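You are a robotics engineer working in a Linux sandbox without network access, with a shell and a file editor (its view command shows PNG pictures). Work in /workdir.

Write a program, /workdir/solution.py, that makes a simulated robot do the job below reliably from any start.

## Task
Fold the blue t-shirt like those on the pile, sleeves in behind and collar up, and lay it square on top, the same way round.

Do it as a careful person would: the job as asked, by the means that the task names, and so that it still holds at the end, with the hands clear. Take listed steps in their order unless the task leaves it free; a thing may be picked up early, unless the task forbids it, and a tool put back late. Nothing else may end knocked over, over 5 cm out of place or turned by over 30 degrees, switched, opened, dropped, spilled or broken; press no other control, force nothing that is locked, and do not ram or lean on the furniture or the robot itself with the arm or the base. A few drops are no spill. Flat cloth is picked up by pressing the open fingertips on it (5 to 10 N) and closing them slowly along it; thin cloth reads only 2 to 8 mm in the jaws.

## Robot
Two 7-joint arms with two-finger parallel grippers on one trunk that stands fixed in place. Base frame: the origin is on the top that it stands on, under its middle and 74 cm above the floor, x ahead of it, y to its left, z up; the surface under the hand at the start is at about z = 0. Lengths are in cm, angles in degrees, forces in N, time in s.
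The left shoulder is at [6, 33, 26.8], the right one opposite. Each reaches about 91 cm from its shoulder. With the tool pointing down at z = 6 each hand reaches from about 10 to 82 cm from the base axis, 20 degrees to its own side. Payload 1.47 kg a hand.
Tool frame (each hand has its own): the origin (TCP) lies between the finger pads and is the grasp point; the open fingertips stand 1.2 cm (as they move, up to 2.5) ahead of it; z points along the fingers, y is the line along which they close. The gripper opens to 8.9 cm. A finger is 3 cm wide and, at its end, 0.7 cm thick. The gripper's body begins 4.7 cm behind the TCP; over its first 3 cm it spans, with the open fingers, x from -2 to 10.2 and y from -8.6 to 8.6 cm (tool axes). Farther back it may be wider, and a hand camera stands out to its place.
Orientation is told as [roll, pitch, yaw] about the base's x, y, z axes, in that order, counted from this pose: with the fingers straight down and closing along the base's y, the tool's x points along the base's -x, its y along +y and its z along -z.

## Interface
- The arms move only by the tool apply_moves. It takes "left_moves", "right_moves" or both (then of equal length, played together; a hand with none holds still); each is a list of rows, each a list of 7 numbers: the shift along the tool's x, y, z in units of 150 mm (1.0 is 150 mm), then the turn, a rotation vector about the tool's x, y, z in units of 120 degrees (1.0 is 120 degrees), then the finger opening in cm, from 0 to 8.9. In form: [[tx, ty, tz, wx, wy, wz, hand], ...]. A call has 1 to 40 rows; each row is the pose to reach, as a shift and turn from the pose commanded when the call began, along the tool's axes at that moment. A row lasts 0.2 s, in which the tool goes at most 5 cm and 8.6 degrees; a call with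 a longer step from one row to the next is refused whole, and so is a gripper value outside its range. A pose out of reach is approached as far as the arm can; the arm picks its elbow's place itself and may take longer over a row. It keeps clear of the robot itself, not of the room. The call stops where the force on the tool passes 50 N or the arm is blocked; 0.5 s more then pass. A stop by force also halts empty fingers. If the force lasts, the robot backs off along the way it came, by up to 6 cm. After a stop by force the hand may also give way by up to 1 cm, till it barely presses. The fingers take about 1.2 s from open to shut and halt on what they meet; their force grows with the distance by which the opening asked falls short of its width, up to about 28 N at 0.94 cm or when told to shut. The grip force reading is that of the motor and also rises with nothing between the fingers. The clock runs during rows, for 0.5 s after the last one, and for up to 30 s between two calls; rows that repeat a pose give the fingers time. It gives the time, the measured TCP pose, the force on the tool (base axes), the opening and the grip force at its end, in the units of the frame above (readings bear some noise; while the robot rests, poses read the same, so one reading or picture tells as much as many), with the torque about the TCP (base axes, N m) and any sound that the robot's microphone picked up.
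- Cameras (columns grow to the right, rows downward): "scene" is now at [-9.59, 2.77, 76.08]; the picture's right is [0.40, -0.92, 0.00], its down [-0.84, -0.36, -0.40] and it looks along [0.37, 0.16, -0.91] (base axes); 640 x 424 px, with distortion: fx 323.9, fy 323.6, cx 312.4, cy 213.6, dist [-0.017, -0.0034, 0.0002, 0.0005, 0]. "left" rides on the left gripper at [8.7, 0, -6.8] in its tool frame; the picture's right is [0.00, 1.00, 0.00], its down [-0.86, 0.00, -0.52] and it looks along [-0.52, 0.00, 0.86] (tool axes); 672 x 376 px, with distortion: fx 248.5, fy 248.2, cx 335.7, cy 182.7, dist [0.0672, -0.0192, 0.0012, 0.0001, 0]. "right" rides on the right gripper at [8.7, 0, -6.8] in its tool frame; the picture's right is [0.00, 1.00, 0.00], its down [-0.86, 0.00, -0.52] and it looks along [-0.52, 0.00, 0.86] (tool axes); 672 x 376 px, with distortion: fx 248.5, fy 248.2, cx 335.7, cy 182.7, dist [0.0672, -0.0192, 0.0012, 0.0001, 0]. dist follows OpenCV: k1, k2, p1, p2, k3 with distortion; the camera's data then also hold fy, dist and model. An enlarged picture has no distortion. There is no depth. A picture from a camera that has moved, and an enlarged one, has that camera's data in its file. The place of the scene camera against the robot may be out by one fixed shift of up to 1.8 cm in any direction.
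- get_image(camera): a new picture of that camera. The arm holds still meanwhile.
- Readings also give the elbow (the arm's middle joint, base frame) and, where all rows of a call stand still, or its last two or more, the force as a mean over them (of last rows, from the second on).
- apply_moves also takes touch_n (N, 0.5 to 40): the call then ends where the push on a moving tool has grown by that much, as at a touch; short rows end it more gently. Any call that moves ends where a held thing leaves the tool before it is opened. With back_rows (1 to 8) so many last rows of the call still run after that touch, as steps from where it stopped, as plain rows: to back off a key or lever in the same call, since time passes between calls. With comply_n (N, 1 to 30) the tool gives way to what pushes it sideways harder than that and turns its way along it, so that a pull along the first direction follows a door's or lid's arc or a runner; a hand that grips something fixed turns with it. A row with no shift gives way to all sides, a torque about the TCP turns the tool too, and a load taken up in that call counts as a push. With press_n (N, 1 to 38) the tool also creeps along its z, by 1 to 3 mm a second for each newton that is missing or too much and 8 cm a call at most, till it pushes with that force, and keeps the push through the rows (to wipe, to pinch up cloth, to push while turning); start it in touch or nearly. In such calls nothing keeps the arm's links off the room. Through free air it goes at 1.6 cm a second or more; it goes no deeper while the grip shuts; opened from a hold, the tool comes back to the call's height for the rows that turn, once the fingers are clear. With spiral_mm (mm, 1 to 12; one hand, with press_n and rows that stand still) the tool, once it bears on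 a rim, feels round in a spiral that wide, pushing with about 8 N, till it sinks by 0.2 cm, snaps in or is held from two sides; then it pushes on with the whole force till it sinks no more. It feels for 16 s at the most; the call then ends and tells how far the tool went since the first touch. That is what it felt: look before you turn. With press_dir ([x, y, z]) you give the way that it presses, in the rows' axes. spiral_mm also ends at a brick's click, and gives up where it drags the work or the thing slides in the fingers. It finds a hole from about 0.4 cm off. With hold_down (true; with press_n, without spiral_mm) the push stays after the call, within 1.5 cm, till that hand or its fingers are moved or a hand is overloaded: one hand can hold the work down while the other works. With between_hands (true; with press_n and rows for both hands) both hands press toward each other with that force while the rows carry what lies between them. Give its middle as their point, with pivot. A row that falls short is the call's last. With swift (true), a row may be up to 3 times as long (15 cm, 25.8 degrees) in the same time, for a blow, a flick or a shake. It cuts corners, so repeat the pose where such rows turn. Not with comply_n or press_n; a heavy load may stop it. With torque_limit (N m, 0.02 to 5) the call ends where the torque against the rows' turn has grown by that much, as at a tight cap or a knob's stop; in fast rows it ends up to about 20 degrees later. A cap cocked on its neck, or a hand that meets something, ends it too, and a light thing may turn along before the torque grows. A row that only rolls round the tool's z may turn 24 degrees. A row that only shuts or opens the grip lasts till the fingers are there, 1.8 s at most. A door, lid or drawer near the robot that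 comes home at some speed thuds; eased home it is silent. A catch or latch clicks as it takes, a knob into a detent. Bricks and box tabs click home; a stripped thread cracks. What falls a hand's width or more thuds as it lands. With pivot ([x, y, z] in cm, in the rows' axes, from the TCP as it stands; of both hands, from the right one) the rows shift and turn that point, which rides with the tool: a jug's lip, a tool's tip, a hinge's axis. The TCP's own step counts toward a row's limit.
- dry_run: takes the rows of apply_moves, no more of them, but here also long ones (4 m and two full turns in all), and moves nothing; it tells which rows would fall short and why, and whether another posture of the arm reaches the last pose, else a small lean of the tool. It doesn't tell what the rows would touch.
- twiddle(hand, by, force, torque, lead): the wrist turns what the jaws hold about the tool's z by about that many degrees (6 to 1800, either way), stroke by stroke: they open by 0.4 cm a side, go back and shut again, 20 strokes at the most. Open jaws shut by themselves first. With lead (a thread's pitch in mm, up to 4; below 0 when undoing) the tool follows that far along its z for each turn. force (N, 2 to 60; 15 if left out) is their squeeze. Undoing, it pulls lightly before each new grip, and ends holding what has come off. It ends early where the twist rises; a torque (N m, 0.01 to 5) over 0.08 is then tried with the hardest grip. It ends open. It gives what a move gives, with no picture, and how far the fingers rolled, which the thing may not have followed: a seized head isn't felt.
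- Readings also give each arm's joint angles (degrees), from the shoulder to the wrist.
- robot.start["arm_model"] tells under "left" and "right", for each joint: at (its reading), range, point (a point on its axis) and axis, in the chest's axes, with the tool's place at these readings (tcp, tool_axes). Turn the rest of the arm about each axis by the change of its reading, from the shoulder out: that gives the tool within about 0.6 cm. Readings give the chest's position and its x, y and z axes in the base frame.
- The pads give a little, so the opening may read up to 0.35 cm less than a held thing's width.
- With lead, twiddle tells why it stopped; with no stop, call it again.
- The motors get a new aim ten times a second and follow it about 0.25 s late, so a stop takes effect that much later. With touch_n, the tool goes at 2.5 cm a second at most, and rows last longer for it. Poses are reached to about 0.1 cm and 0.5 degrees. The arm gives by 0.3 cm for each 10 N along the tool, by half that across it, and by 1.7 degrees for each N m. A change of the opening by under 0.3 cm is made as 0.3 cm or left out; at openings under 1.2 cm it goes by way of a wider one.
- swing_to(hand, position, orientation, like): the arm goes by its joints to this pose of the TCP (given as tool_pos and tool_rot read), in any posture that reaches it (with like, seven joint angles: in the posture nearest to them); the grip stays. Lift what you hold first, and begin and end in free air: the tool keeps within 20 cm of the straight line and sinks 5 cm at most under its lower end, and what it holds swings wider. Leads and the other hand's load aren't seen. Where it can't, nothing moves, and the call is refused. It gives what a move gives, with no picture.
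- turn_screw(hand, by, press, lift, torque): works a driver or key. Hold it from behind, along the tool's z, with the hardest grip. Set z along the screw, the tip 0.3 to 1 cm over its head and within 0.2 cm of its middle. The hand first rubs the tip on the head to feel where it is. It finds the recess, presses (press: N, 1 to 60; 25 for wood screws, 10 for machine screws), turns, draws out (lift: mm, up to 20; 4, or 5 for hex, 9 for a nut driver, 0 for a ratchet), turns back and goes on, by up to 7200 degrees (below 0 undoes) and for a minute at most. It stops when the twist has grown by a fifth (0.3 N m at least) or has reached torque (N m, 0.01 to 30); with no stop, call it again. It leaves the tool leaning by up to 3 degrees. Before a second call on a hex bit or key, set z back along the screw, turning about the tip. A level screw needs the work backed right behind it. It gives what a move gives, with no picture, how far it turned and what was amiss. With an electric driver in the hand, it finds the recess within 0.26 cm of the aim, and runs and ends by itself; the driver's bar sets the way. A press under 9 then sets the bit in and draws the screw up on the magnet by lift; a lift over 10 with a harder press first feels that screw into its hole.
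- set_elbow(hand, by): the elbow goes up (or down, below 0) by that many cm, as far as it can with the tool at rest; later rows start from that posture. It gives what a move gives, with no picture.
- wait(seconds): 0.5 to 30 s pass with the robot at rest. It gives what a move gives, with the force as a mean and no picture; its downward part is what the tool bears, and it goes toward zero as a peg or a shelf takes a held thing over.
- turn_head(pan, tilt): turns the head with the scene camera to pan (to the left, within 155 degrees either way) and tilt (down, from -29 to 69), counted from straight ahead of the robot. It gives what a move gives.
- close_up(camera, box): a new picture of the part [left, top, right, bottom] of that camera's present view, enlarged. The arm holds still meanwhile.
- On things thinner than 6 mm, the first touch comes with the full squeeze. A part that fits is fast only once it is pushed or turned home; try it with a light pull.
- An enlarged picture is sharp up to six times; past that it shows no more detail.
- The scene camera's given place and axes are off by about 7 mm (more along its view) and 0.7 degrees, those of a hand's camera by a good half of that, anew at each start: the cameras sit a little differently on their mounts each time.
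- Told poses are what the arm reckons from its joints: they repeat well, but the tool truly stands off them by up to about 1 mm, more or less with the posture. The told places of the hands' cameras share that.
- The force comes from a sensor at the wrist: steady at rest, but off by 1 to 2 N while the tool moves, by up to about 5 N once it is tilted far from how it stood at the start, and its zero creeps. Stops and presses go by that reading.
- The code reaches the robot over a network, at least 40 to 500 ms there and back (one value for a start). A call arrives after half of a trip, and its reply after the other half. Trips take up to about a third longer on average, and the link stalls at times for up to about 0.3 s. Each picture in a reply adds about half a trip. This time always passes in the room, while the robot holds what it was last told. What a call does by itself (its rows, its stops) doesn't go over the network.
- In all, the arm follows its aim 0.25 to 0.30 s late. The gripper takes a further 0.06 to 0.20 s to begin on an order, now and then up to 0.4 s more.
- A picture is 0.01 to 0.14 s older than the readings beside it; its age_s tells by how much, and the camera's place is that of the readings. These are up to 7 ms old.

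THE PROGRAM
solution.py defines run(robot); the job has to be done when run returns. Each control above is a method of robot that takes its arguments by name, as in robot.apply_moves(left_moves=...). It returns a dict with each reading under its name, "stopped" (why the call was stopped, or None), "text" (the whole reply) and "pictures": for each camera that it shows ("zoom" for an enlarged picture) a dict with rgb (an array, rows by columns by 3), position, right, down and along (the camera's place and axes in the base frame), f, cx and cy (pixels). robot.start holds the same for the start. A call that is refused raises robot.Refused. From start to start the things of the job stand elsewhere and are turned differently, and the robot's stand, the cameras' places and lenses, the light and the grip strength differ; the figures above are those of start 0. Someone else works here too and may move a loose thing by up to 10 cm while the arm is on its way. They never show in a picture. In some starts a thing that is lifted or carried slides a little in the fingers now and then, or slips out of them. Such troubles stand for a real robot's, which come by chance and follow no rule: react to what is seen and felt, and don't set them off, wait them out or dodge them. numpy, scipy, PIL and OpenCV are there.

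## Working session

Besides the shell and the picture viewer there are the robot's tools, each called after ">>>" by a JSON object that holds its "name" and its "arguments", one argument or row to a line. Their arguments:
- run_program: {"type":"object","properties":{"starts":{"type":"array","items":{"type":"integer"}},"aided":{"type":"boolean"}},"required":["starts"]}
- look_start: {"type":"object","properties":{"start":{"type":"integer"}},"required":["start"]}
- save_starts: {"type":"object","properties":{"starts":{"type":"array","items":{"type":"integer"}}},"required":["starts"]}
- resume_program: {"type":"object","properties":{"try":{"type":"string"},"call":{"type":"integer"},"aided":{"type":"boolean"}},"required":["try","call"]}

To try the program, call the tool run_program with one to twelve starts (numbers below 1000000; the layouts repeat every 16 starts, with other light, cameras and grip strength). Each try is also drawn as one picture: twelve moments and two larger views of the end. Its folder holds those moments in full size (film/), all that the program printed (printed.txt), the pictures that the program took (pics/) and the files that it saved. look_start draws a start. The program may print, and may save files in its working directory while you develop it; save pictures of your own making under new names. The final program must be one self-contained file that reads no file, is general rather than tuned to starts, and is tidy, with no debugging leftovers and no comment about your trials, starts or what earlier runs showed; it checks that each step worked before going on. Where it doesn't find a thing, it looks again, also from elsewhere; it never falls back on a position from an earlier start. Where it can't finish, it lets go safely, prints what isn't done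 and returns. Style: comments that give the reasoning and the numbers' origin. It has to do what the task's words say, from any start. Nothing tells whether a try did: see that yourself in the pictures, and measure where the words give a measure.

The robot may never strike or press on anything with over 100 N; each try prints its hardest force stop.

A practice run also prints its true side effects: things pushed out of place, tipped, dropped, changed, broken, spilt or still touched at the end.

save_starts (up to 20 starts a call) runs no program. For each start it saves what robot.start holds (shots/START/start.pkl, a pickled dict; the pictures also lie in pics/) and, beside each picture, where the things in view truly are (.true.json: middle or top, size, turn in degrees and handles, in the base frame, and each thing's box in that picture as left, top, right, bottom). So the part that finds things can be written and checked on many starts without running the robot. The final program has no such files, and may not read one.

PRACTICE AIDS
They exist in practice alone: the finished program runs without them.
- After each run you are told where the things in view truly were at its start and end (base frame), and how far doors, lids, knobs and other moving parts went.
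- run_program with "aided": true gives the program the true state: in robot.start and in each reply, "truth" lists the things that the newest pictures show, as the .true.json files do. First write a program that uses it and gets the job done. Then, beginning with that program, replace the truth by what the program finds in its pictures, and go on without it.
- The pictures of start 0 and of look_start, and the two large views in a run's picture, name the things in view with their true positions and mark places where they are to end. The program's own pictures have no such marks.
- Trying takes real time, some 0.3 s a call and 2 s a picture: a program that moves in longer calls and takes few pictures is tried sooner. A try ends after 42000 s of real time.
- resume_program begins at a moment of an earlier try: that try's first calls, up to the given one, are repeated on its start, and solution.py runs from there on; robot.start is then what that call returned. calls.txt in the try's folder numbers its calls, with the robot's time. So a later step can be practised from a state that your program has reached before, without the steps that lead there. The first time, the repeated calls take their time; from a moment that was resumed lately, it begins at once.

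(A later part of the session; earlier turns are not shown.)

View /tmp/o.png

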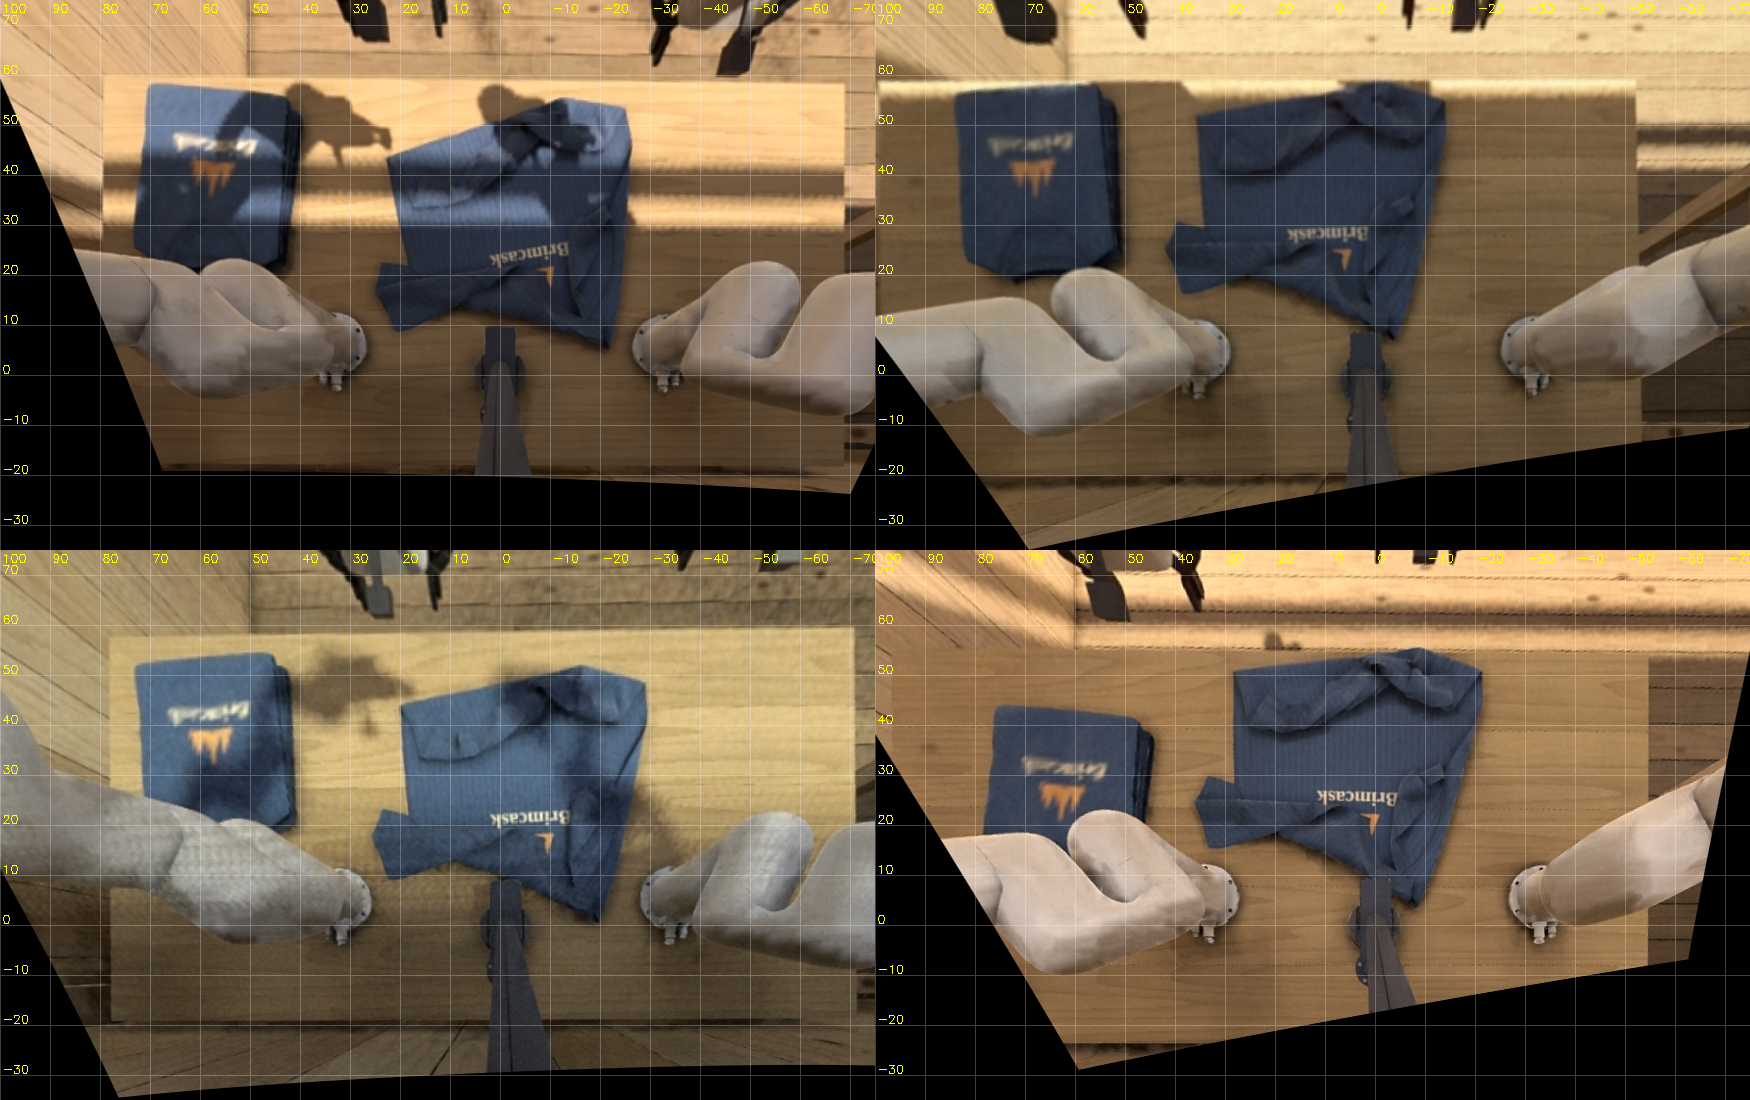

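```bash
cd /workdir; cat > dev/lib0.py <<'E'
import time, pickle
import numpy as np, cv2
from scipy.spatial.transform import Rotation as Rot
R0 = np.diag([-1., 1., -1.])
OPEN = 8.9
def rot(yaw=0, pitch=0, roll=0):
    return Rot.from_euler('xyz', [roll, pitch, yaw], degrees=True).as_matrix() @ R0
def rpy(R):
    return Rot.from_matrix(R @ R0.T).as_euler('xyz', degrees=True)
def turn(axis, deg):
    a = np.asarray(axis, float)
    return Rot.from_rotvec(a / np.linalg.norm(a) * np.radians(deg)).as_matrix()
class Bot:
    def __init__(s, robot):
        s.r = robot; s.last = robot.start
        s.grip = {h: (OPEN if robot.start[h + '_width'] > 8.5 else 0.0 if robot.start[h + '_width'] < 1.3 else robot.start[h + '_width']) for h in ('left', 'right')}
    def pos(s, h): return np.array(s.last[h + '_tool_pos'], float)
    def R(s, h):
        a = s.last[h + '_tool_rot']; return rot(a[2], a[1], a[0])
    def note(s, rep):
        if 'left_tool_pos' in rep: s.last = rep
        if rep.get('stopped'): print('  stopped:', rep['stopped'])
        return rep
    def say(s, tag=''):
        L = s.last
        print(tag, 't=%.1f' % L['time'], ' | '.join('%s %s %s F%s w%.2f g%.0f' % (h[0], L[h + '_tool_pos'], L[h + '_tool_rot'], L[h + '_wrist_force'], L[h + '_width'], L[h + '_grip_force']) for h in ('left', 'right')))
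    def play(s, tracks, **kw):
        n = len(next(iter(tracks.values())))
        for i in range(0, n, 40):
            args = {}
            for h, tr in tracks.items():
                p0, Rr = s.pos(h), s.R(h)
                rows = []
                for p, R, g in tr[i:i + 40]:
                    rows.append([*(Rr.T @ (p - p0) / 15), *(np.degrees(Rot.from_matrix(Rr.T @ R).as_rotvec()) / 120), g])
                args[h + '_moves'] = [[float(v) for v in r] for r in rows]
                s.grip[h] = rows[-1][6]
            rep = s.note(s.r.apply_moves(**args, **kw))
            if rep['stopped']: break
        return rep
    def path(s, legs, step=4.0, ang=7.5, **kw):
        """legs: list of dict hand -> (pos, R, grip), any None = keep; optional 'step', 'rows'."""
        hands = [h for h in ('left', 'right') if any(h in l for l in legs)]
        cur = {h: (s.pos(h), s.R(h), s.grip[h]) for h in hands}
        tr = {h: [] for h in hands}
        for l in legs:
            nxt = {}
            for h in hands:
                t = list(l.get(h, ())) + [None] * 3
                nxt[h] = tuple(cur[h][i] if t[i] is None else (np.asarray(t[i], float) if i < 2 else t[i]) for i in range(3))
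            rv = {h: Rot.from_matrix(nxt[h][1] @ cur[h][1].T).as_rotvec() for h in hands}
            n = max([l.get('rows', 1)] + [int(np.ceil(max(np.linalg.norm(nxt[h][0] - cur[h][0]) / l.get('step', step), np.degrees(np.linalg.norm(rv[h])) / ang))) for h in hands])
            for k in range(1, n + 1):
                for h in hands:
                    f = k / n
                    tr[h].append((cur[h][0] + f * (nxt[h][0] - cur[h][0]), Rot.from_rotvec(rv[h] * f).as_matrix() @ cur[h][1], float(cur[h][2] + f * (nxt[h][2] - cur[h][2]))))
            cur = nxt
        return s.play(tr, **kw)
    def go(s, step=4.0, rows=1, left=None, right=None, **kw):
        l = {'rows': rows}
        if left is not None: l['left'] = left
        if right is not None: l['right'] = right
        return s.path([l], step=step, **kw)
    def swing(s, h, p, R, like=None):
        kw = {} if like is None else {'like': [float(v) for v in like]}
        return s.note(s.r.swing_to(hand=h, position=[float(v) for v in p], orientation=[float(v) for v in rpy(R)], **kw))
    def pic(s, c):
        return s.note(s.r.get_image(camera=c))['pictures'][c]
    def zoom(s, c, box):
        return s.note(s.r.close_up(camera=c, box=[int(v) for v in box]))['pictures']['zoom']
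E
cat > dev/e1.py <<'E'
def run(robot):
    b = Bot(robot)
    print(robot.start.get('truth'))
    r = b.note(robot.turn_head(pan=0, tilt=62)); print(r['text'], list(r['pictures']))
    r = b.go(left=([35, 25, 45], rot(-45)), right=([35, -25, 45], rot(-45))); print(r['text'], list(r['pictures']))
    r = b.go(left=([30, 40, 45], rot(-90)), right=([30, -40, 45], rot(-90))); print(r['text'])
    r = b.go(left=([30, 55, 35], rot(-180)), right=([30, -40, 45], rot(-180))); print(r['text'])
    b.pic('scene'); b.zoom('scene', [200, 130, 440, 320]); b.zoom('scene', [20, 130, 200, 280])
    b.go(left=([40, 58, 30], turn([0,1,0],-31)@rot(180)), right=([35, -5, 35], turn([0,1,0],-31)@rot(180))); b.say()
    b.pic('left'); b.pic('right')
    b.zoom('right', [170, 0, 500, 190]); b.zoom('right', [170, 150, 500, 340])
    b.go(left=([40, 25, 12], turn([0,0,1],-90)@turn([0,1,0],-25)@rot(0)@np.eye(3))) if False else None
    r = b.go(right=([22, -15, 15], turn([0,1,0],-31)@rot(180))); b.say()
    print(r.get('truth'))
    b.pic('right')
E
cat dev/lib0.py dev/e1.py > solution.py
```

```text
(no output)
```

>>> {"name": "run_program", "arguments": {
  "starts": [3],
  "aided": true
}}

```text
start 3: the program ran to its end; ended at 20 s after 14 calls; force stops 0; side effects: none; picture: runs/003_start3/film.png
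truly, at the start (base frame, cm): blue t-shirt middle [30.1, -3.5, 0.8], its own corners (two of the hem, then the upper outer ends) [[51.4, -18.8, 1.6], [39.8, 15.4, 1.6], [9.2, 18.2, 0.3], [25.3, -19.4, 0.9]], the middle of its top edge [13.7, -13.0, 0.6], 55% lying open
truly, at the end (base frame, cm): blue t-shirt middle [30.1, -3.5, 0.8], its own corners (two of the hem, then the upper outer ends) [[51.4, -18.8, 1.6], [39.8, 15.4, 1.6], [9.2, 18.2, 0.3], [25.3, -19.4, 0.9]], the middle of its top edge [13.7, -13.0, 0.6], 55% lying open
3, 0.0, -83.8]
left_wrist_force: [0.0, 0.1, -0.2]
left_ft_torque: [-0.01, 0.0, 0.0]
left_width: 8.89
left_grip_force: 0.1
left_joint angles: [129.4, -81.6, -15.9, 99.5, -41.0, 156.1, -175.4]
left_elbow: [25.01, 53.91, 36.1]
left hand out of reach, approached as far as the arm can: row 7 (row 7: the arm would meet the robot's body; short by 2.1 cm and 6.0 degrees)
right_tool_pos: [29.96, -40.02, 45.04]
right_tool_rot: [0.3, 0.0, -90.1]
right_wrist_force: [-0.3, -0.1, 0.1]
right_ft_torque: [0.0, -0.03, -0.01]
right_width: 8.89
right_grip_force: 0.0
right_joint angles: [32.3, -44.5, -23.2, 111.4, -17.1, 109.6, -80.5]
right_elbow: [-7.29, -43.89, 51.1]
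left joints allow a turn about the tool's z of: [0.0, -360.0]
right joints allow a turn about the tool's z of: [360.0, -160.0]
chest position: [-0.0, 0.01, 26.81]
chest axes: [[1.0, -0.0001, 0.0], [0.0001, 1.0, 0.0], [0.0, 0.0, 1.0]]
head pan, tilt: [0.0, 62.0]
time: 7.5
left_tool_pos: [30.59, 37.92, 45.09]
left_tool_rot: [-0.3, 0.1, -83.8]
left_wrist_force: [0.1, 0.0, -0.3]
left_ft_torque: [0.0, 0.01, 0.0]
left_width: 8.89
left_grip_force: 0.0
left_joint angles: [129.3, -81.5, -15.9, 99.5, -41.0, 156.1, -175.4]
left_elbow: [25.01, 53.91, 36.1]
left hand out of reach, approached as far as the arm can: row 1 (row 1: the arm would meet the robot's body; short by 1.5 cm and 7.0 degrees)
right_tool_pos: [29.98, -40.03, 45.05]
right_tool_rot: [0.2, -0.1, -97.1]
right_wrist_force: [-0.3, 0.0, -0.2]
right_ft_torque: [-0.01, -0.04, 0.0]
right_width: 8.89
right_grip_force: 0.1
right_joint angles: [29.9, -43.7, -22.2, 111.5, -16.2, 109.1, -74.9]
right_elbow: [-7.49, -43.1, 51.29]
left joints allow a turn about the tool's z of: [0.0, -360.0]
right joints allow a turn about the tool's z of: [360.0, -170.0]
chest position: [-0.0, 0.01, 26.81]
chest axes: [[1.0, 0.0, 0.0], [0.0, 1.0, 0.0], [0.0, 0.0, 1.0]]
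head pan, tilt: [0.0, 62.0]
 t=10.9 l [30.59, 37.91, 45.09] [-0.3, 0.1, -83.8] F[0.0, 0.1, -0.2] w8.89 g0 | r [30.35, -37.48, 44.32] [1.7, 1.5, -102.7] F[-0.3, -0.2, 0.0] w8.89 g0
 t=18.7 l [30.59, 37.93, 45.08] [-0.4, 0.1, -83.8] F[-0.1, 0.1, 0.1] w8.89 g0 | r [21.99, -14.89, 15.16] [-0.1, 31.1, 179.8] F[0.1, 0.0, 0.1] w8.89 g0
[{'name': 'blue t-shirt', 'centre': [30.1, -3.5, 0.8], 'corners': [[43.0, 22.7, 1.4], [8.7, 20.9, 0.3], [5.3, -21.7, 1.2], [53.4, -25.0, 1.0]], 'top_z': 4.4, 'own_corners': [[51.4, -18.8, 1.6], [39.8, 15.4, 1.6], [9.2, 18.2, 0.3], [25.3, -19.4, 0.9]], 'lies_open': 0.55, 'neck': [13.7, -13.0, 0.6]}]
```

```bash
cd /workdir; ls runs/003_start3 runs/003_start3/pics; cat runs/003_start3/calls.txt | cut -c1-200; head -60 runs/003_start3/printed.txt | cut -c1-200 | grep -v -E "force|torque|chest|width"
```

```text
runs/003_start3:
calls.txt
film
film.png
pics
printed.txt
solution.py

runs/003_start3/pics:
000_left.json
000_left.png
000_right.json
000_right.png
000_scene.json
000_scene.png
006_scene.json
006_scene.png
007_zoom.json
007_zoom.png
008_zoom.json
008_zoom.png
010_left.json
010_left.png
011_right.json
011_right.png
012_zoom.json
012_zoom.png
013_zoom.json
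013_zoom.png
016_right.json
016_right.png
1 1.3 s turn_head
2 3.8 s apply_moves
3 6.2 s apply_moves
4 7.5 s apply_moves
5 7.9 s get_image
6 8.7 s close_up
7 9.4 s close_up
8 10.9 s apply_moves
9 11.4 s get_image
10 12.2 s get_image
11 12.9 s close_up
12 13.7 s close_up
13 18.7 s apply_moves
14 19.3 s get_image
[{'name': 'blue t-shirt', 'centre': [30.1, -3.5, 0.8], 'corners': [[43.0, 22.7, 1.4], [8.7, 20.9, 0.3], [5.3, -21.7, 1.2], [53.4, -25.0, 1.0]], 'top_z': 4.4, 'own_corners': [[51.4, -18.8, 1.6], [39.8,
time: 1.3
left_tool_pos: [37.25, 12.1, 33.64]
left_tool_rot: [0.0, 0.0, 0.0]
left_joint angles: [43.5, -20.2, -8.0, 119.1, -2.8, 80.9, -143.6]
left_elbow: [2.71, 37.11, 56.08]
right_tool_pos: [38.99, -24.92, 28.4]
right_tool_rot: [0.0, 0.0, 0.0]
right_joint angles: [62.7, -36.3, -38.1, 132.4, -21.9, 78.6, -145.0]
right_elbow: [2.5, -46.9, 52.91]
head pan, tilt: [0.0, 62.0] []
time: 3.8
left_tool_pos: [35.05, 25.01, 44.96]
left_tool_rot: [0.1, -0.2, -45.2]
left_joint angles: [88.1, -45.2, -36.5, 104.7, -27.2, 111.7, -175.4]
left_elbow: [8.61, 50.9, 50.41]
right_tool_pos: [34.97, -24.95, 45.0]
right_tool_rot: [0.0, 0.2, -44.9]
right_joint angles: [51.4, -32.1, -21.7, 106.3, -11.5, 103.7, -105.1]
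right_elbow: [0.41, -43.19, 54.2]
left joints allow a turn about the tool's z of: [50.0, -360.0]
right joints allow a turn about the tool's z of: [360.0, -140.0]
head pan, tilt: [0.0, 62.0] []
time: 6.2
left_tool_pos: [30.61, 37.92, 45.07]
left_tool_rot: [-0.3, 0.0, -83.8]
left_joint angles: [129.4, -81.6, -15.9, 99.5, -41.0, 156.1, -175.4]
left_elbow: [25.01, 53.91, 36.1]
left hand out of reach, approached as far as the arm can: row 7 (row 7: the arm would meet the robot's body; short by 2.1 cm and 6.0 degrees)
right_tool_pos: [29.96, -40.02, 45.04]
right_tool_rot: [0.3, 0.0, -90.1]
right_joint angles: [32.3, -44.5, -23.2, 111.4, -17.1, 109.6, -80.5]
```

View /workdir/runs/003_start3/film.png

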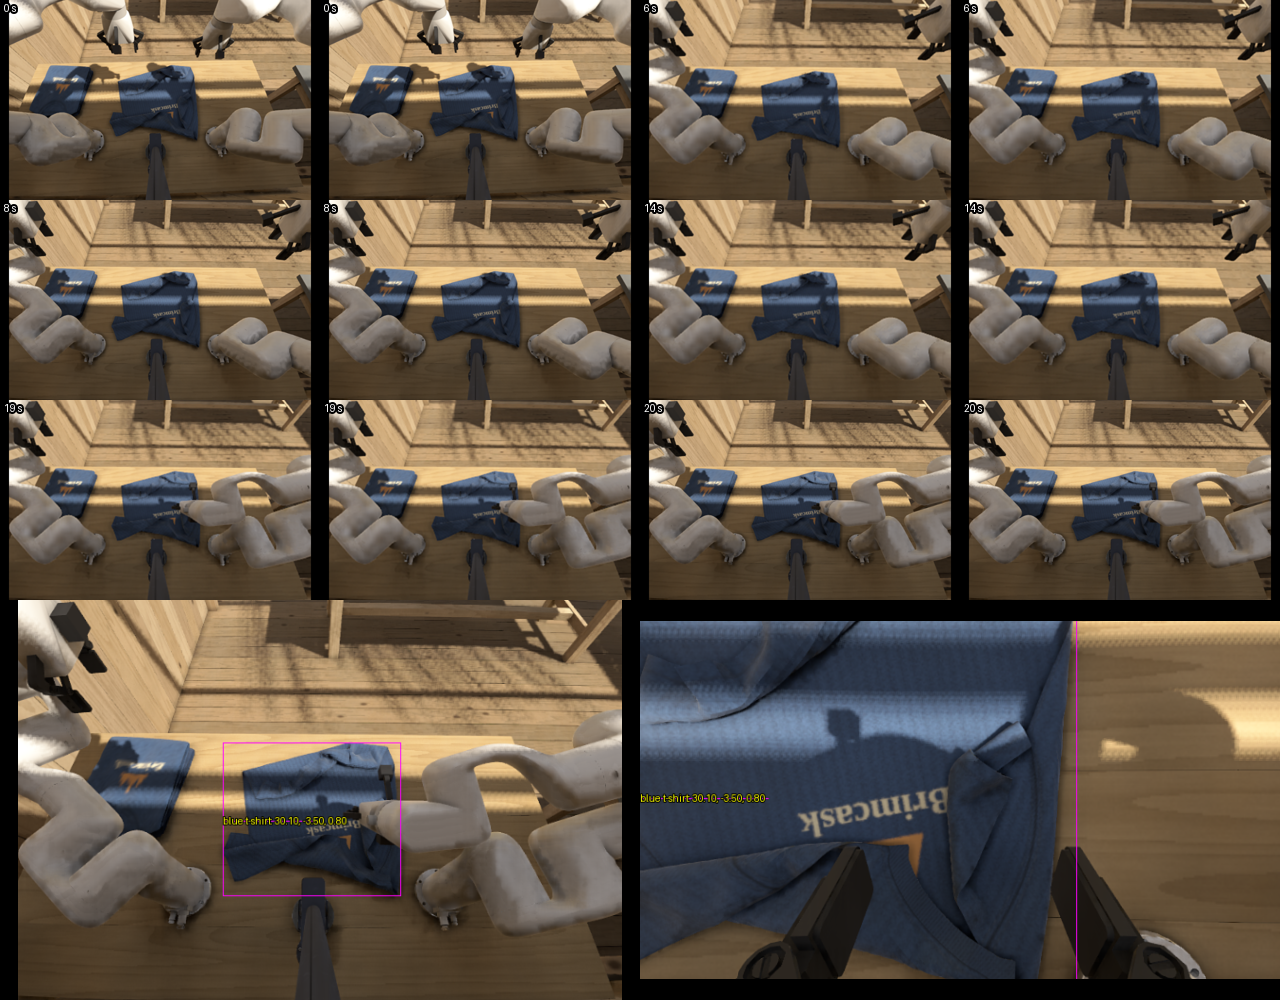

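View /workdir/runs/003_start3/pics/007_zoom.png

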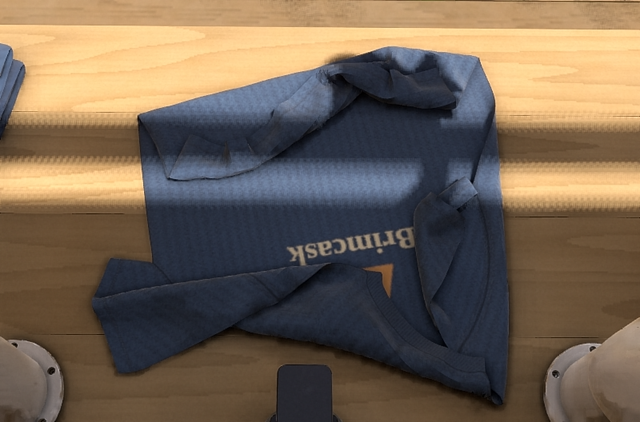

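```bash
cd /workdir; cat runs/003_start3/pics/007_zoom.json; echo; cat runs/003_start3/pics/012_zoom.json; python3 -c "
from PIL import Image
import glob
for f in sorted(glob.glob('runs/003_start3/pics/*.png'))+sorted(glob.glob('runs/003_start3/film/*')): print(f,Image.open(f).size if f.endswith(('png','jpg')) else '')
import mujoco; print(mujoco.__version__)"; python3 -m pip list 2>/dev/null | head -50; python3 -c "import numba"
```

```text
{"position": [-8.34, 0.0, 76.62], "right": [0.0001, -1.0, 0.0], "down": [-0.8829, -0.0001, -0.4696], "along": [0.4696, 0.0, -0.8829], "f": 673.0, "cx": 303.2, "cy": 185.7, "age_s": 0.038}
{"position": [32.0, -29.24, 51.39], "right": [0.9752, -0.2192, 0.0306], "down": [-0.2055, -0.8455, 0.4928], "along": [-0.0822, -0.4869, -0.8696], "f": 505.9, "cx": 337.3, "cy": 362.6, "age_s": 0.044}runs/003_start3/pics/000_left.png (672, 376)
runs/003_start3/pics/000_right.png (672, 376)
runs/003_start3/pics/000_scene.png (640, 424)
runs/003_start3/pics/006_scene.png (640, 424)
runs/003_start3/pics/007_zoom.png (640, 422)
runs/003_start3/pics/008_zoom.png (640, 422)
runs/003_start3/pics/010_left.png (672, 376)
runs/003_start3/pics/011_right.png (672, 376)
runs/003_start3/pics/012_zoom.png (672, 378)
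runs/003_start3/pics/013_zoom.png (672, 378)
runs/003_start3/pics/016_right.png (672, 376)
runs/003_start3/film/00_0s.png (640, 400)
runs/003_start3/film/01_0s.png (640, 400)
runs/003_start3/film/02_6s.png (640, 400)
runs/003_start3/film/03_6s.png (640, 400)
runs/003_start3/film/04_8s.png (640, 400)
runs/003_start3/film/05_8s.png (640, 400)
runs/003_start3/film/06_14s.png (640, 400)
runs/003_start3/film/07_14s.png (640, 400)
runs/003_start3/film/08_19s.png (640, 400)
runs/003_start3/film/09_19s.png (640, 400)
runs/003_start3/film/10_20s.png (640, 400)
runs/003_start3/film/11_20s.png (640, 400)
3.10.0Traceback (most recent call last):
  File "<string>", line 1, in <module>
    import numba
ModuleNotFoundError: No module named 'numba'
```

```bash
cd /workdir; cat >> dev/lib0.py <<'E'
    def home(s):
        for h, sg in (('right', -1), ('left', 1)):
            s.swing(h, [36, 33 * sg, 35], rot(180), like=[0, -25, 0, 115, 0, 90, 0])
    def pinch(s, spots, width=4.0, force=7, top=6.0):
        """spots: hand -> (x, y, yaw)"""
        s.go(**{h: ([v[0], v[1], max(s.pos(h)[2], top + 4)], rot(v[2]), width) for h, v in spots.items()})
        s.go(**{h: ([v[0], v[1], top], rot(v[2]), width) for h, v in spots.items()})
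        for h, v in spots.items():
            s.go(**{h: ([v[0], v[1], 0.5], rot(v[2]), width)}, step=1.0, touch_n=3); s.say('touch')
            s.path([{h: (None, None, width), 'rows': 2}, {h: (None, None, 0.0), 'rows': 8}, {h: (None, None, 0.0), 'rows': 2}], press_n=force); s.say('shut')
def truth(b):
    for t in b.last.get('truth', []):
        if t['name'] == 'blue t-shirt': return t
def showtruth(b):
    t = truth(b)
    if t: print({k: t[k] for k in ('centre', 'own_corners', 'neck', 'lies_open', 'top_z') if k in t})
E
cat > dev/e2.py <<'E'
def run(robot):
    b = Bot(robot)
    oc = np.array(truth(b)['own_corners'])
    b.note(robot.turn_head(pan=0, tilt=58))
    b.home(); b.say(); print(b.last['left_joint angles'], b.last['right_joint angles'])
    b.go(left=([42, 58, 30], turn([0,1,0],-31)@rot(180)), right=([35, -5, 35], turn([0,1,0],-31)@rot(180))); b.say()
    b.pic('left'); b.pic('right'); b.pic('scene')
    b.pinch({'left': (oc[1][0], oc[1][1] - 1, 180), 'right': (oc[0][0]-1, oc[0][1] + 1, 180)})
    b.go(left=(b.pos('left') + [0, 0, 10],), right=(b.pos('right') + [0, 0, 10],), step=2); b.say()
    b.pic('scene'); b.pic('left'); b.pic('right'); showtruth(b)
    b.go(left=([50, 20, 40],), right=([50, -20, 40],), step=3); b.say()
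    b.pic('scene'); showtruth(b)
    b.go(left=([55, 21, 60],), right=([55, -21, 60],), step=3); b.say()
    b.note(robot.turn_head(pan=0, tilt=35))
    b.pic('scene'); showtruth(b)
E
cat dev/lib0.py dev/e2.py > solution.py
```

```text
(no output)
```

>>> {"name": "run_program", "arguments": {
  "starts": [3],
  "aided": true
}}

```text
start 3: the program ran to its end; ended at 61 s after 22 calls; force stops 0; side effects: staff tee is still touched; picture: runs/004_start3/film.png
truly, at the start (base frame, cm): blue t-shirt middle [30.1, -3.5, 0.8], its own corners (two of the hem, then the upper outer ends) [[51.4, -18.8, 1.6], [39.8, 15.4, 1.6], [9.2, 18.2, 0.3], [25.3, -19.4, 0.9]], the middle of its top edge [13.7, -13.0, 0.6], 55% lying open
truly, at the end (base frame, cm): blue t-shirt middle [50.1, -8.1, 25.1], its own corners (two of the hem, then the upper outer ends) [[54.3, -20.5, 50.8], [52.9, 20.7, 51.0], [42.2, 11.2, 0.1], [52.0, -19.0, 12.8]], the middle of its top edge [47.0, -20.6, 0.2], 20% lying open
 t=9.5 l [36.01, 33.02, 35.0] [0.1, -0.1, 179.9] F[0.1, 0.0, -0.2] w8.89 g0 | r [36.03, -32.98, 35.02] [0.1, 0.0, -179.9] F[-0.3, 0.1, 0.1] w8.89 g0
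[-7.0, -34.5, 4.8, 127.7, 2.8, 86.8, -3.3] [9.5, -34.7, -6.6, 127.7, -3.8, 86.8, 4.3]
 t=12.7 l [42.0, 58.0, 30.09] [-0.1, 31.0, -179.8] F[-0.4, 0.2, -0.3] w8.89 g0 | r [35.01, -5.04, 35.02] [-0.3, 31.1, 179.7] F[0.0, -0.5, 0.1] w8.89 g0
  stopped: stopped in row 5 (left hand): the force on the tool changed by as much as was asked; the commanded pose now lies on the row's line, as far along as the tool got
touch t=25.2 l [39.85, 14.38, 3.03] [0.3, -0.1, 179.9] F[0.8, 0.0, 2.6] w3.88 g0 | r [50.5, -17.98, 6.07] [0.2, 0.1, 179.7] F[-0.3, 0.0, 0.1] w3.99 g0
shut t=35.1 l [39.94, 14.25, 3.01] [0.3, -0.2, 179.7] F[-0.6, -2.4, 6.8] w0.57 g5 | r [50.5, -17.98, 6.08] [0.2, 0.1, 179.7] F[-0.3, 0.0, 0.1] w3.99 g0
  stopped: stopped in row 5 (right hand): the force on the tool changed by as much as was asked; the commanded pose now lies on the row's line, as far along as the tool got
touch t=37.8 l [39.98, 14.21, 3.06] [0.4, -0.2, 179.7] F[-0.4, -0.5, 3.2] w0.53 g3 | r [50.52, -17.79, 3.07] [0.1, 0.1, 179.7] F[-0.4, -0.3, 2.1] w3.99 g0
shut t=46.4 l [39.98, 14.21, 3.06] [0.3, -0.2, 179.7] F[-0.4, -0.7, 3.1] w0.53 g4 | r [50.64, -17.74, 3.03] [-0.3, 0.3, -179.9] F[-0.5, 2.1, 7.1] w0.72 g9
 t=49.3 l [39.95, 14.15, 12.93] [0.3, -0.2, 179.7] F[-0.1, -0.1, -0.2] w0.53 g4 | r [50.48, -17.82, 12.73] [-0.1, 0.1, 180.0] F[-0.4, 0.2, -0.4] w0.68 g8
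{'centre': [31.2, -3.8, 2.0], 'own_corners': [[51.8, -17.7, 11.2], [39.8, 14.3, 11.6], [10.0, 17.9, 0.3], [27.6, -18.7, 0.9]], 'neck': [15.2, -13.4, 0.6], 'lies_open': 0.51, 'top_z': 12.7}
 t=54.7 l [49.99, 20.04, 39.98] [0.3, -0.2, 179.8] F[-0.2, -0.3, -0.4] w0.53 g4 | r [50.08, -19.93, 39.92] [-0.1, 0.1, 180.0] F[-0.1, 0.3, -1.1] w0.68 g8
{'centre': [43.5, -8.9, 15.7], 'own_corners': [[51.3, -19.8, 38.4], [49.8, 20.2, 38.6], [25.1, 5.8, 0.3], [45.2, -24.6, 12.0]], 'neck': [38.4, -21.8, 0.6], 'lies_open': 0.29, 'top_z': 39.9}
 t=57.9 l [53.03, 20.57, 52.35] [0.3, -0.1, 179.7] F[0.0, -0.3, -0.7] w0.49 g3 | r [53.05, -20.55, 52.32] [0.2, 0.0, 180.0] F[-0.1, 0.5, -1.3] w0.68 g8
{'centre': [50.1, -8.1, 25.1], 'own_corners': [[54.3, -20.5, 50.8], [52.9, 20.7, 51.0], [42.2, 11.2, 0.1], [52.1, -19.0, 12.8]], 'neck': [47.0, -20.6, 0.2], 'lies_open': 0.2, 'top_z': 52.3}
```

```bash
cd /workdir; ls runs runs/004_start3/pics | tr '\n' ' '; cat runs/004_start3/calls.txt | tr '\n' ';'; cat > dev/mont.py <<'E'
import sys, glob
from PIL import Image, ImageDraw
def mont(files, out, cols=3, scale=1.0):
    ims=[Image.open(f).convert('RGB') for f in files]
    w=int(max(i.size[0] for i in ims)*scale); h=int(max(i.size[1] for i in ims)*scale)
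    W=Image.new('RGB',(w*min(cols,len(ims)),h*((len(ims)+cols-1)//cols)))
    for k,(i,f) in enumerate(zip(ims,files)):
        i=i.resize((int(i.size[0]*scale),int(i.size[1]*scale)),Image.LANCZOS)
        ImageDraw.Draw(i).text((3,3),f.split('/')[-1],fill=(255,255,0))
        W.paste(i,((k%cols)*w,(k//cols)*h))
    W.save(out)
if __name__=='__main__':
    cols=int(sys.argv[1]); scale=float(sys.argv[2]); mont(sys.argv[3:],'/tmp/m.png',cols,scale)
E
python3 dev/mont.py 3 0.85 $(ls runs/004_start3/pics/*.png | grep -v 000_)
```

```text
runs: 002_start1 003_start3 004_start3  runs/004_start3/pics: 000_left.json 000_left.png 000_right.json 000_right.png 000_scene.json 000_scene.png 007_left.json 007_left.png 008_right.json 008_right.png 009_scene.json 009_scene.png 020_scene.json 020_scene.png 021_left.json 021_left.png 022_right.json 022_right.png 024_scene.json 024_scene.png 027_scene.json 027_scene.png 1 1.4 s turn_head;2 5.5 s swing_to;3 9.5 s swing_to;4 12.7 s apply_moves;5 13.3 s get_image;6 14.1 s get_image;7 14.9 s get_image;8 19.2 s apply_moves;9 22.6 s apply_moves;10 25.2 s apply_moves;11 35.1 s apply_moves;12 37.8 s apply_moves;13 46.4 s apply_moves;14 49.3 s apply_moves;15 49.8 s get_image;16 50.6 s get_image;17 51.4 s get_image;18 54.7 s apply_moves;19 55.2 s get_image;20 57.9 s apply_moves;21 59.6 s turn_head;22 60.2 s get_image;
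```

View /tmp/m.png

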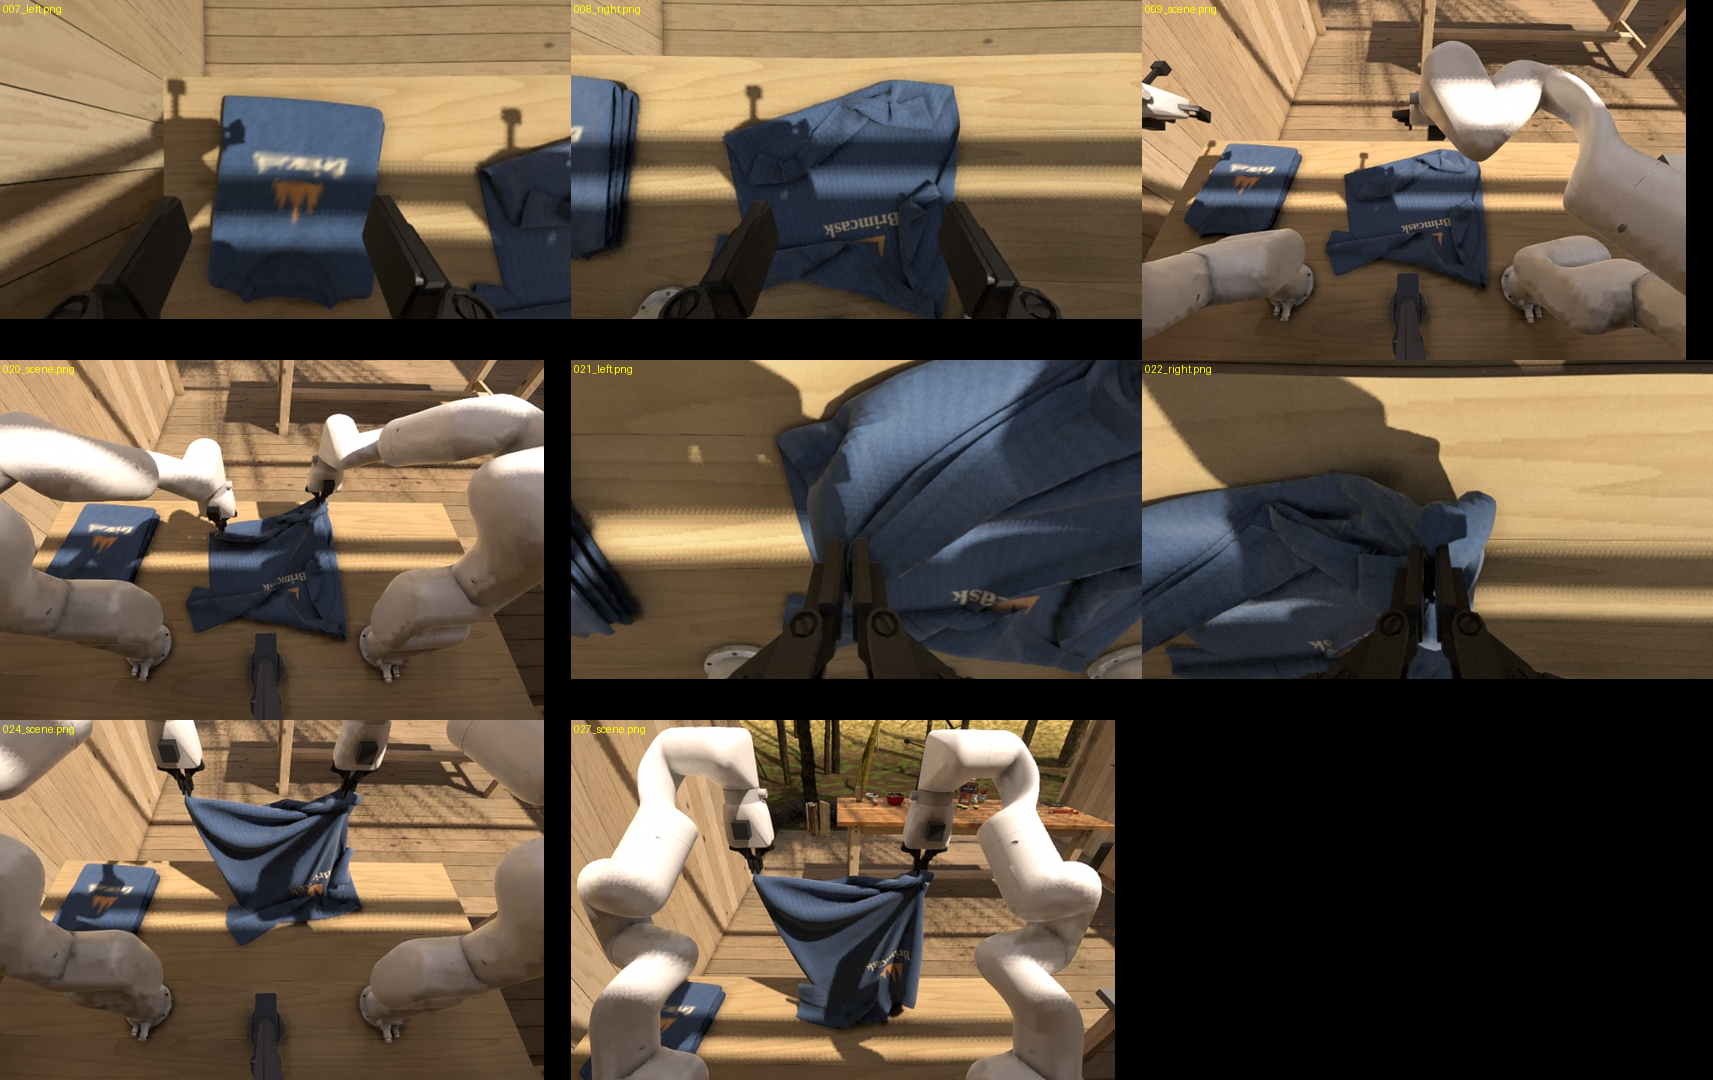

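```bash
cd /workdir; cat >> dev/lib0.py <<'E'
def pinch2(b, spots, width=4.0, force=6, top=4.2, shut_rows=2):
    """spots: hand -> (x, y, yaw)"""
    b.path([{h: ([v[0], v[1], 12], rot(v[2]), width) for h, v in spots.items()},
            {h: ([v[0], v[1], top], rot(v[2]), width) for h, v in spots.items()}], step=4.8, ang=8.4)
    b.path([dict({h: (None, None, width) for h in spots}, rows=6)], press_n=force); b.say('press')
    b.path([dict({h: (None, None, 0.0) for h in spots}, rows=shut_rows)], press_n=force); b.say('shut')
def up(b, dz, hands=('left', 'right'), **kw):
    b.go(**{h: (b.pos(h) + [0, 0, dz],) for h in hands}, **kw)
E
cat > dev/e3.py <<'E'
def run(robot):
    b = Bot(robot)
    T = truth(b); oc = np.array(T['own_corners']); co = np.array(T['corners'])
    which = {30.1: 'A', 28.1: 'B', 32.0: 'C'}[T['centre'][0]]
    b.note(robot.turn_head(pan=0, tilt=52))
    b.home()
    def fwd(yaw, a): return turn([0, 1, 0], -a) @ rot(yaw)
    t0 = time.time()
    if which == 'A':
        pinch2(b, {'left': (oc[1][0] + .5, oc[1][1] - 1, 270), 'right': (oc[0][0] - .5, oc[0][1] + 1, 90)}, width=3.0, force=3, top=4.8)
        up(b, 7, step=2.5); b.say(); showtruth(b); b.pic('left'); b.pic('right')
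        b.go(left=([55, 20, 14],), right=([55, -20, 14],)); b.say(); b.pic('scene'); showtruth(b)
        b.go(left=([55, 30, 14],), right=([55, -30, 14],), touch_n=3, step=1); b.say(); b.pic('scene'); showtruth(b)
        y = (b.pos('left')[1] - b.pos('right')[1]) / 2 - 0.5
        b.go(left=([45, y, 80], fwd(270, 85)), right=([45, -y, 80], fwd(90, 85)), step=4.8); b.say()
        b.note(robot.turn_head(pan=0, tilt=30)); b.pic('scene'); showtruth(b)
        b.path([{'left': ([22, y, 76], fwd(270, 85)), 'right': ([22, -y, 76], fwd(90, 85))},
                {'left': ([30, y, 60], fwd(270, 70)), 'right': ([30, -y, 60], fwd(90, 70))},
                {'left': ([72, y, 12], fwd(270, 30)), 'right': ([72, -y, 12], fwd(90, 30))}]); b.say()
        b.note(robot.turn_head(pan=0, tilt=56)); b.pic('scene'); showtruth(b)
    if which == 'B':
        c = co[:, :2].mean(0)
        L = co[0, :2] + 3.5 * (c - co[0, :2]) / np.linalg.norm(c - co[0, :2]); Rr = co[3, :2] + 4.5 * (c - co[3, :2]) / np.linalg.norm(c - co[3, :2])
        pinch2(b, {'left': (*L, 270), 'right': (*Rr, 90)}, width=5.0, force=7, shut_rows=1)
        y = np.linalg.norm(L - Rr) / 2
        up(b, 7, step=2.5); b.say(); showtruth(b); b.pic('left'); b.pic('right')
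        b.go(left=([40, y, 72], fwd(270, 80)), right=([40, -y, 72], fwd(90, 80)), step=4.8); b.say()
        b.note(robot.turn_head(pan=0, tilt=35)); b.pic('scene'); showtruth(b)
        b.path([{'left': ([22, y, 66], fwd(270, 80)), 'right': ([22, -y, 66], fwd(90, 80))},
                {'left': ([28, y, 52], fwd(270, 70)), 'right': ([28, -y, 52], fwd(90, 70))},
                {'left': ([70, y, 8], fwd(270, 20)), 'right': ([70, -y, 8], fwd(90, 20))}]); b.say()
        b.note(robot.turn_head(pan=0, tilt=56)); b.pic('scene'); showtruth(b)
    if which == 'C':
        pinch2(b, {'left': (27, 19, 270), 'right': (29, -13, 90)}, width=5.0, force=7, shut_rows=2)
        y = 16
        up(b, 7, step=2.5); b.say(); showtruth(b); b.pic('left'); b.pic('right')
        b.go(left=([62, y, 30], fwd(270, 20)), right=([62, -y, 30], fwd(90, 20)), step=4.8); b.say()
        b.pic('scene'); showtruth(b)
        b.path([{'left': ([66, y, 10], fwd(270, 20)), 'right': ([66, -y, 10], fwd(90, 20))},
                {'left': ([20, y, 22], fwd(270, 0)), 'right': ([20, -y, 22], fwd(90, 0))}]); b.say()
        b.note(robot.turn_head(pan=0, tilt=56)); b.pic('scene'); showtruth(b)
    print('real', time.time() - t0)
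E
cat dev/lib0.py dev/e3.py > solution.py
```

```text
(no output)
```

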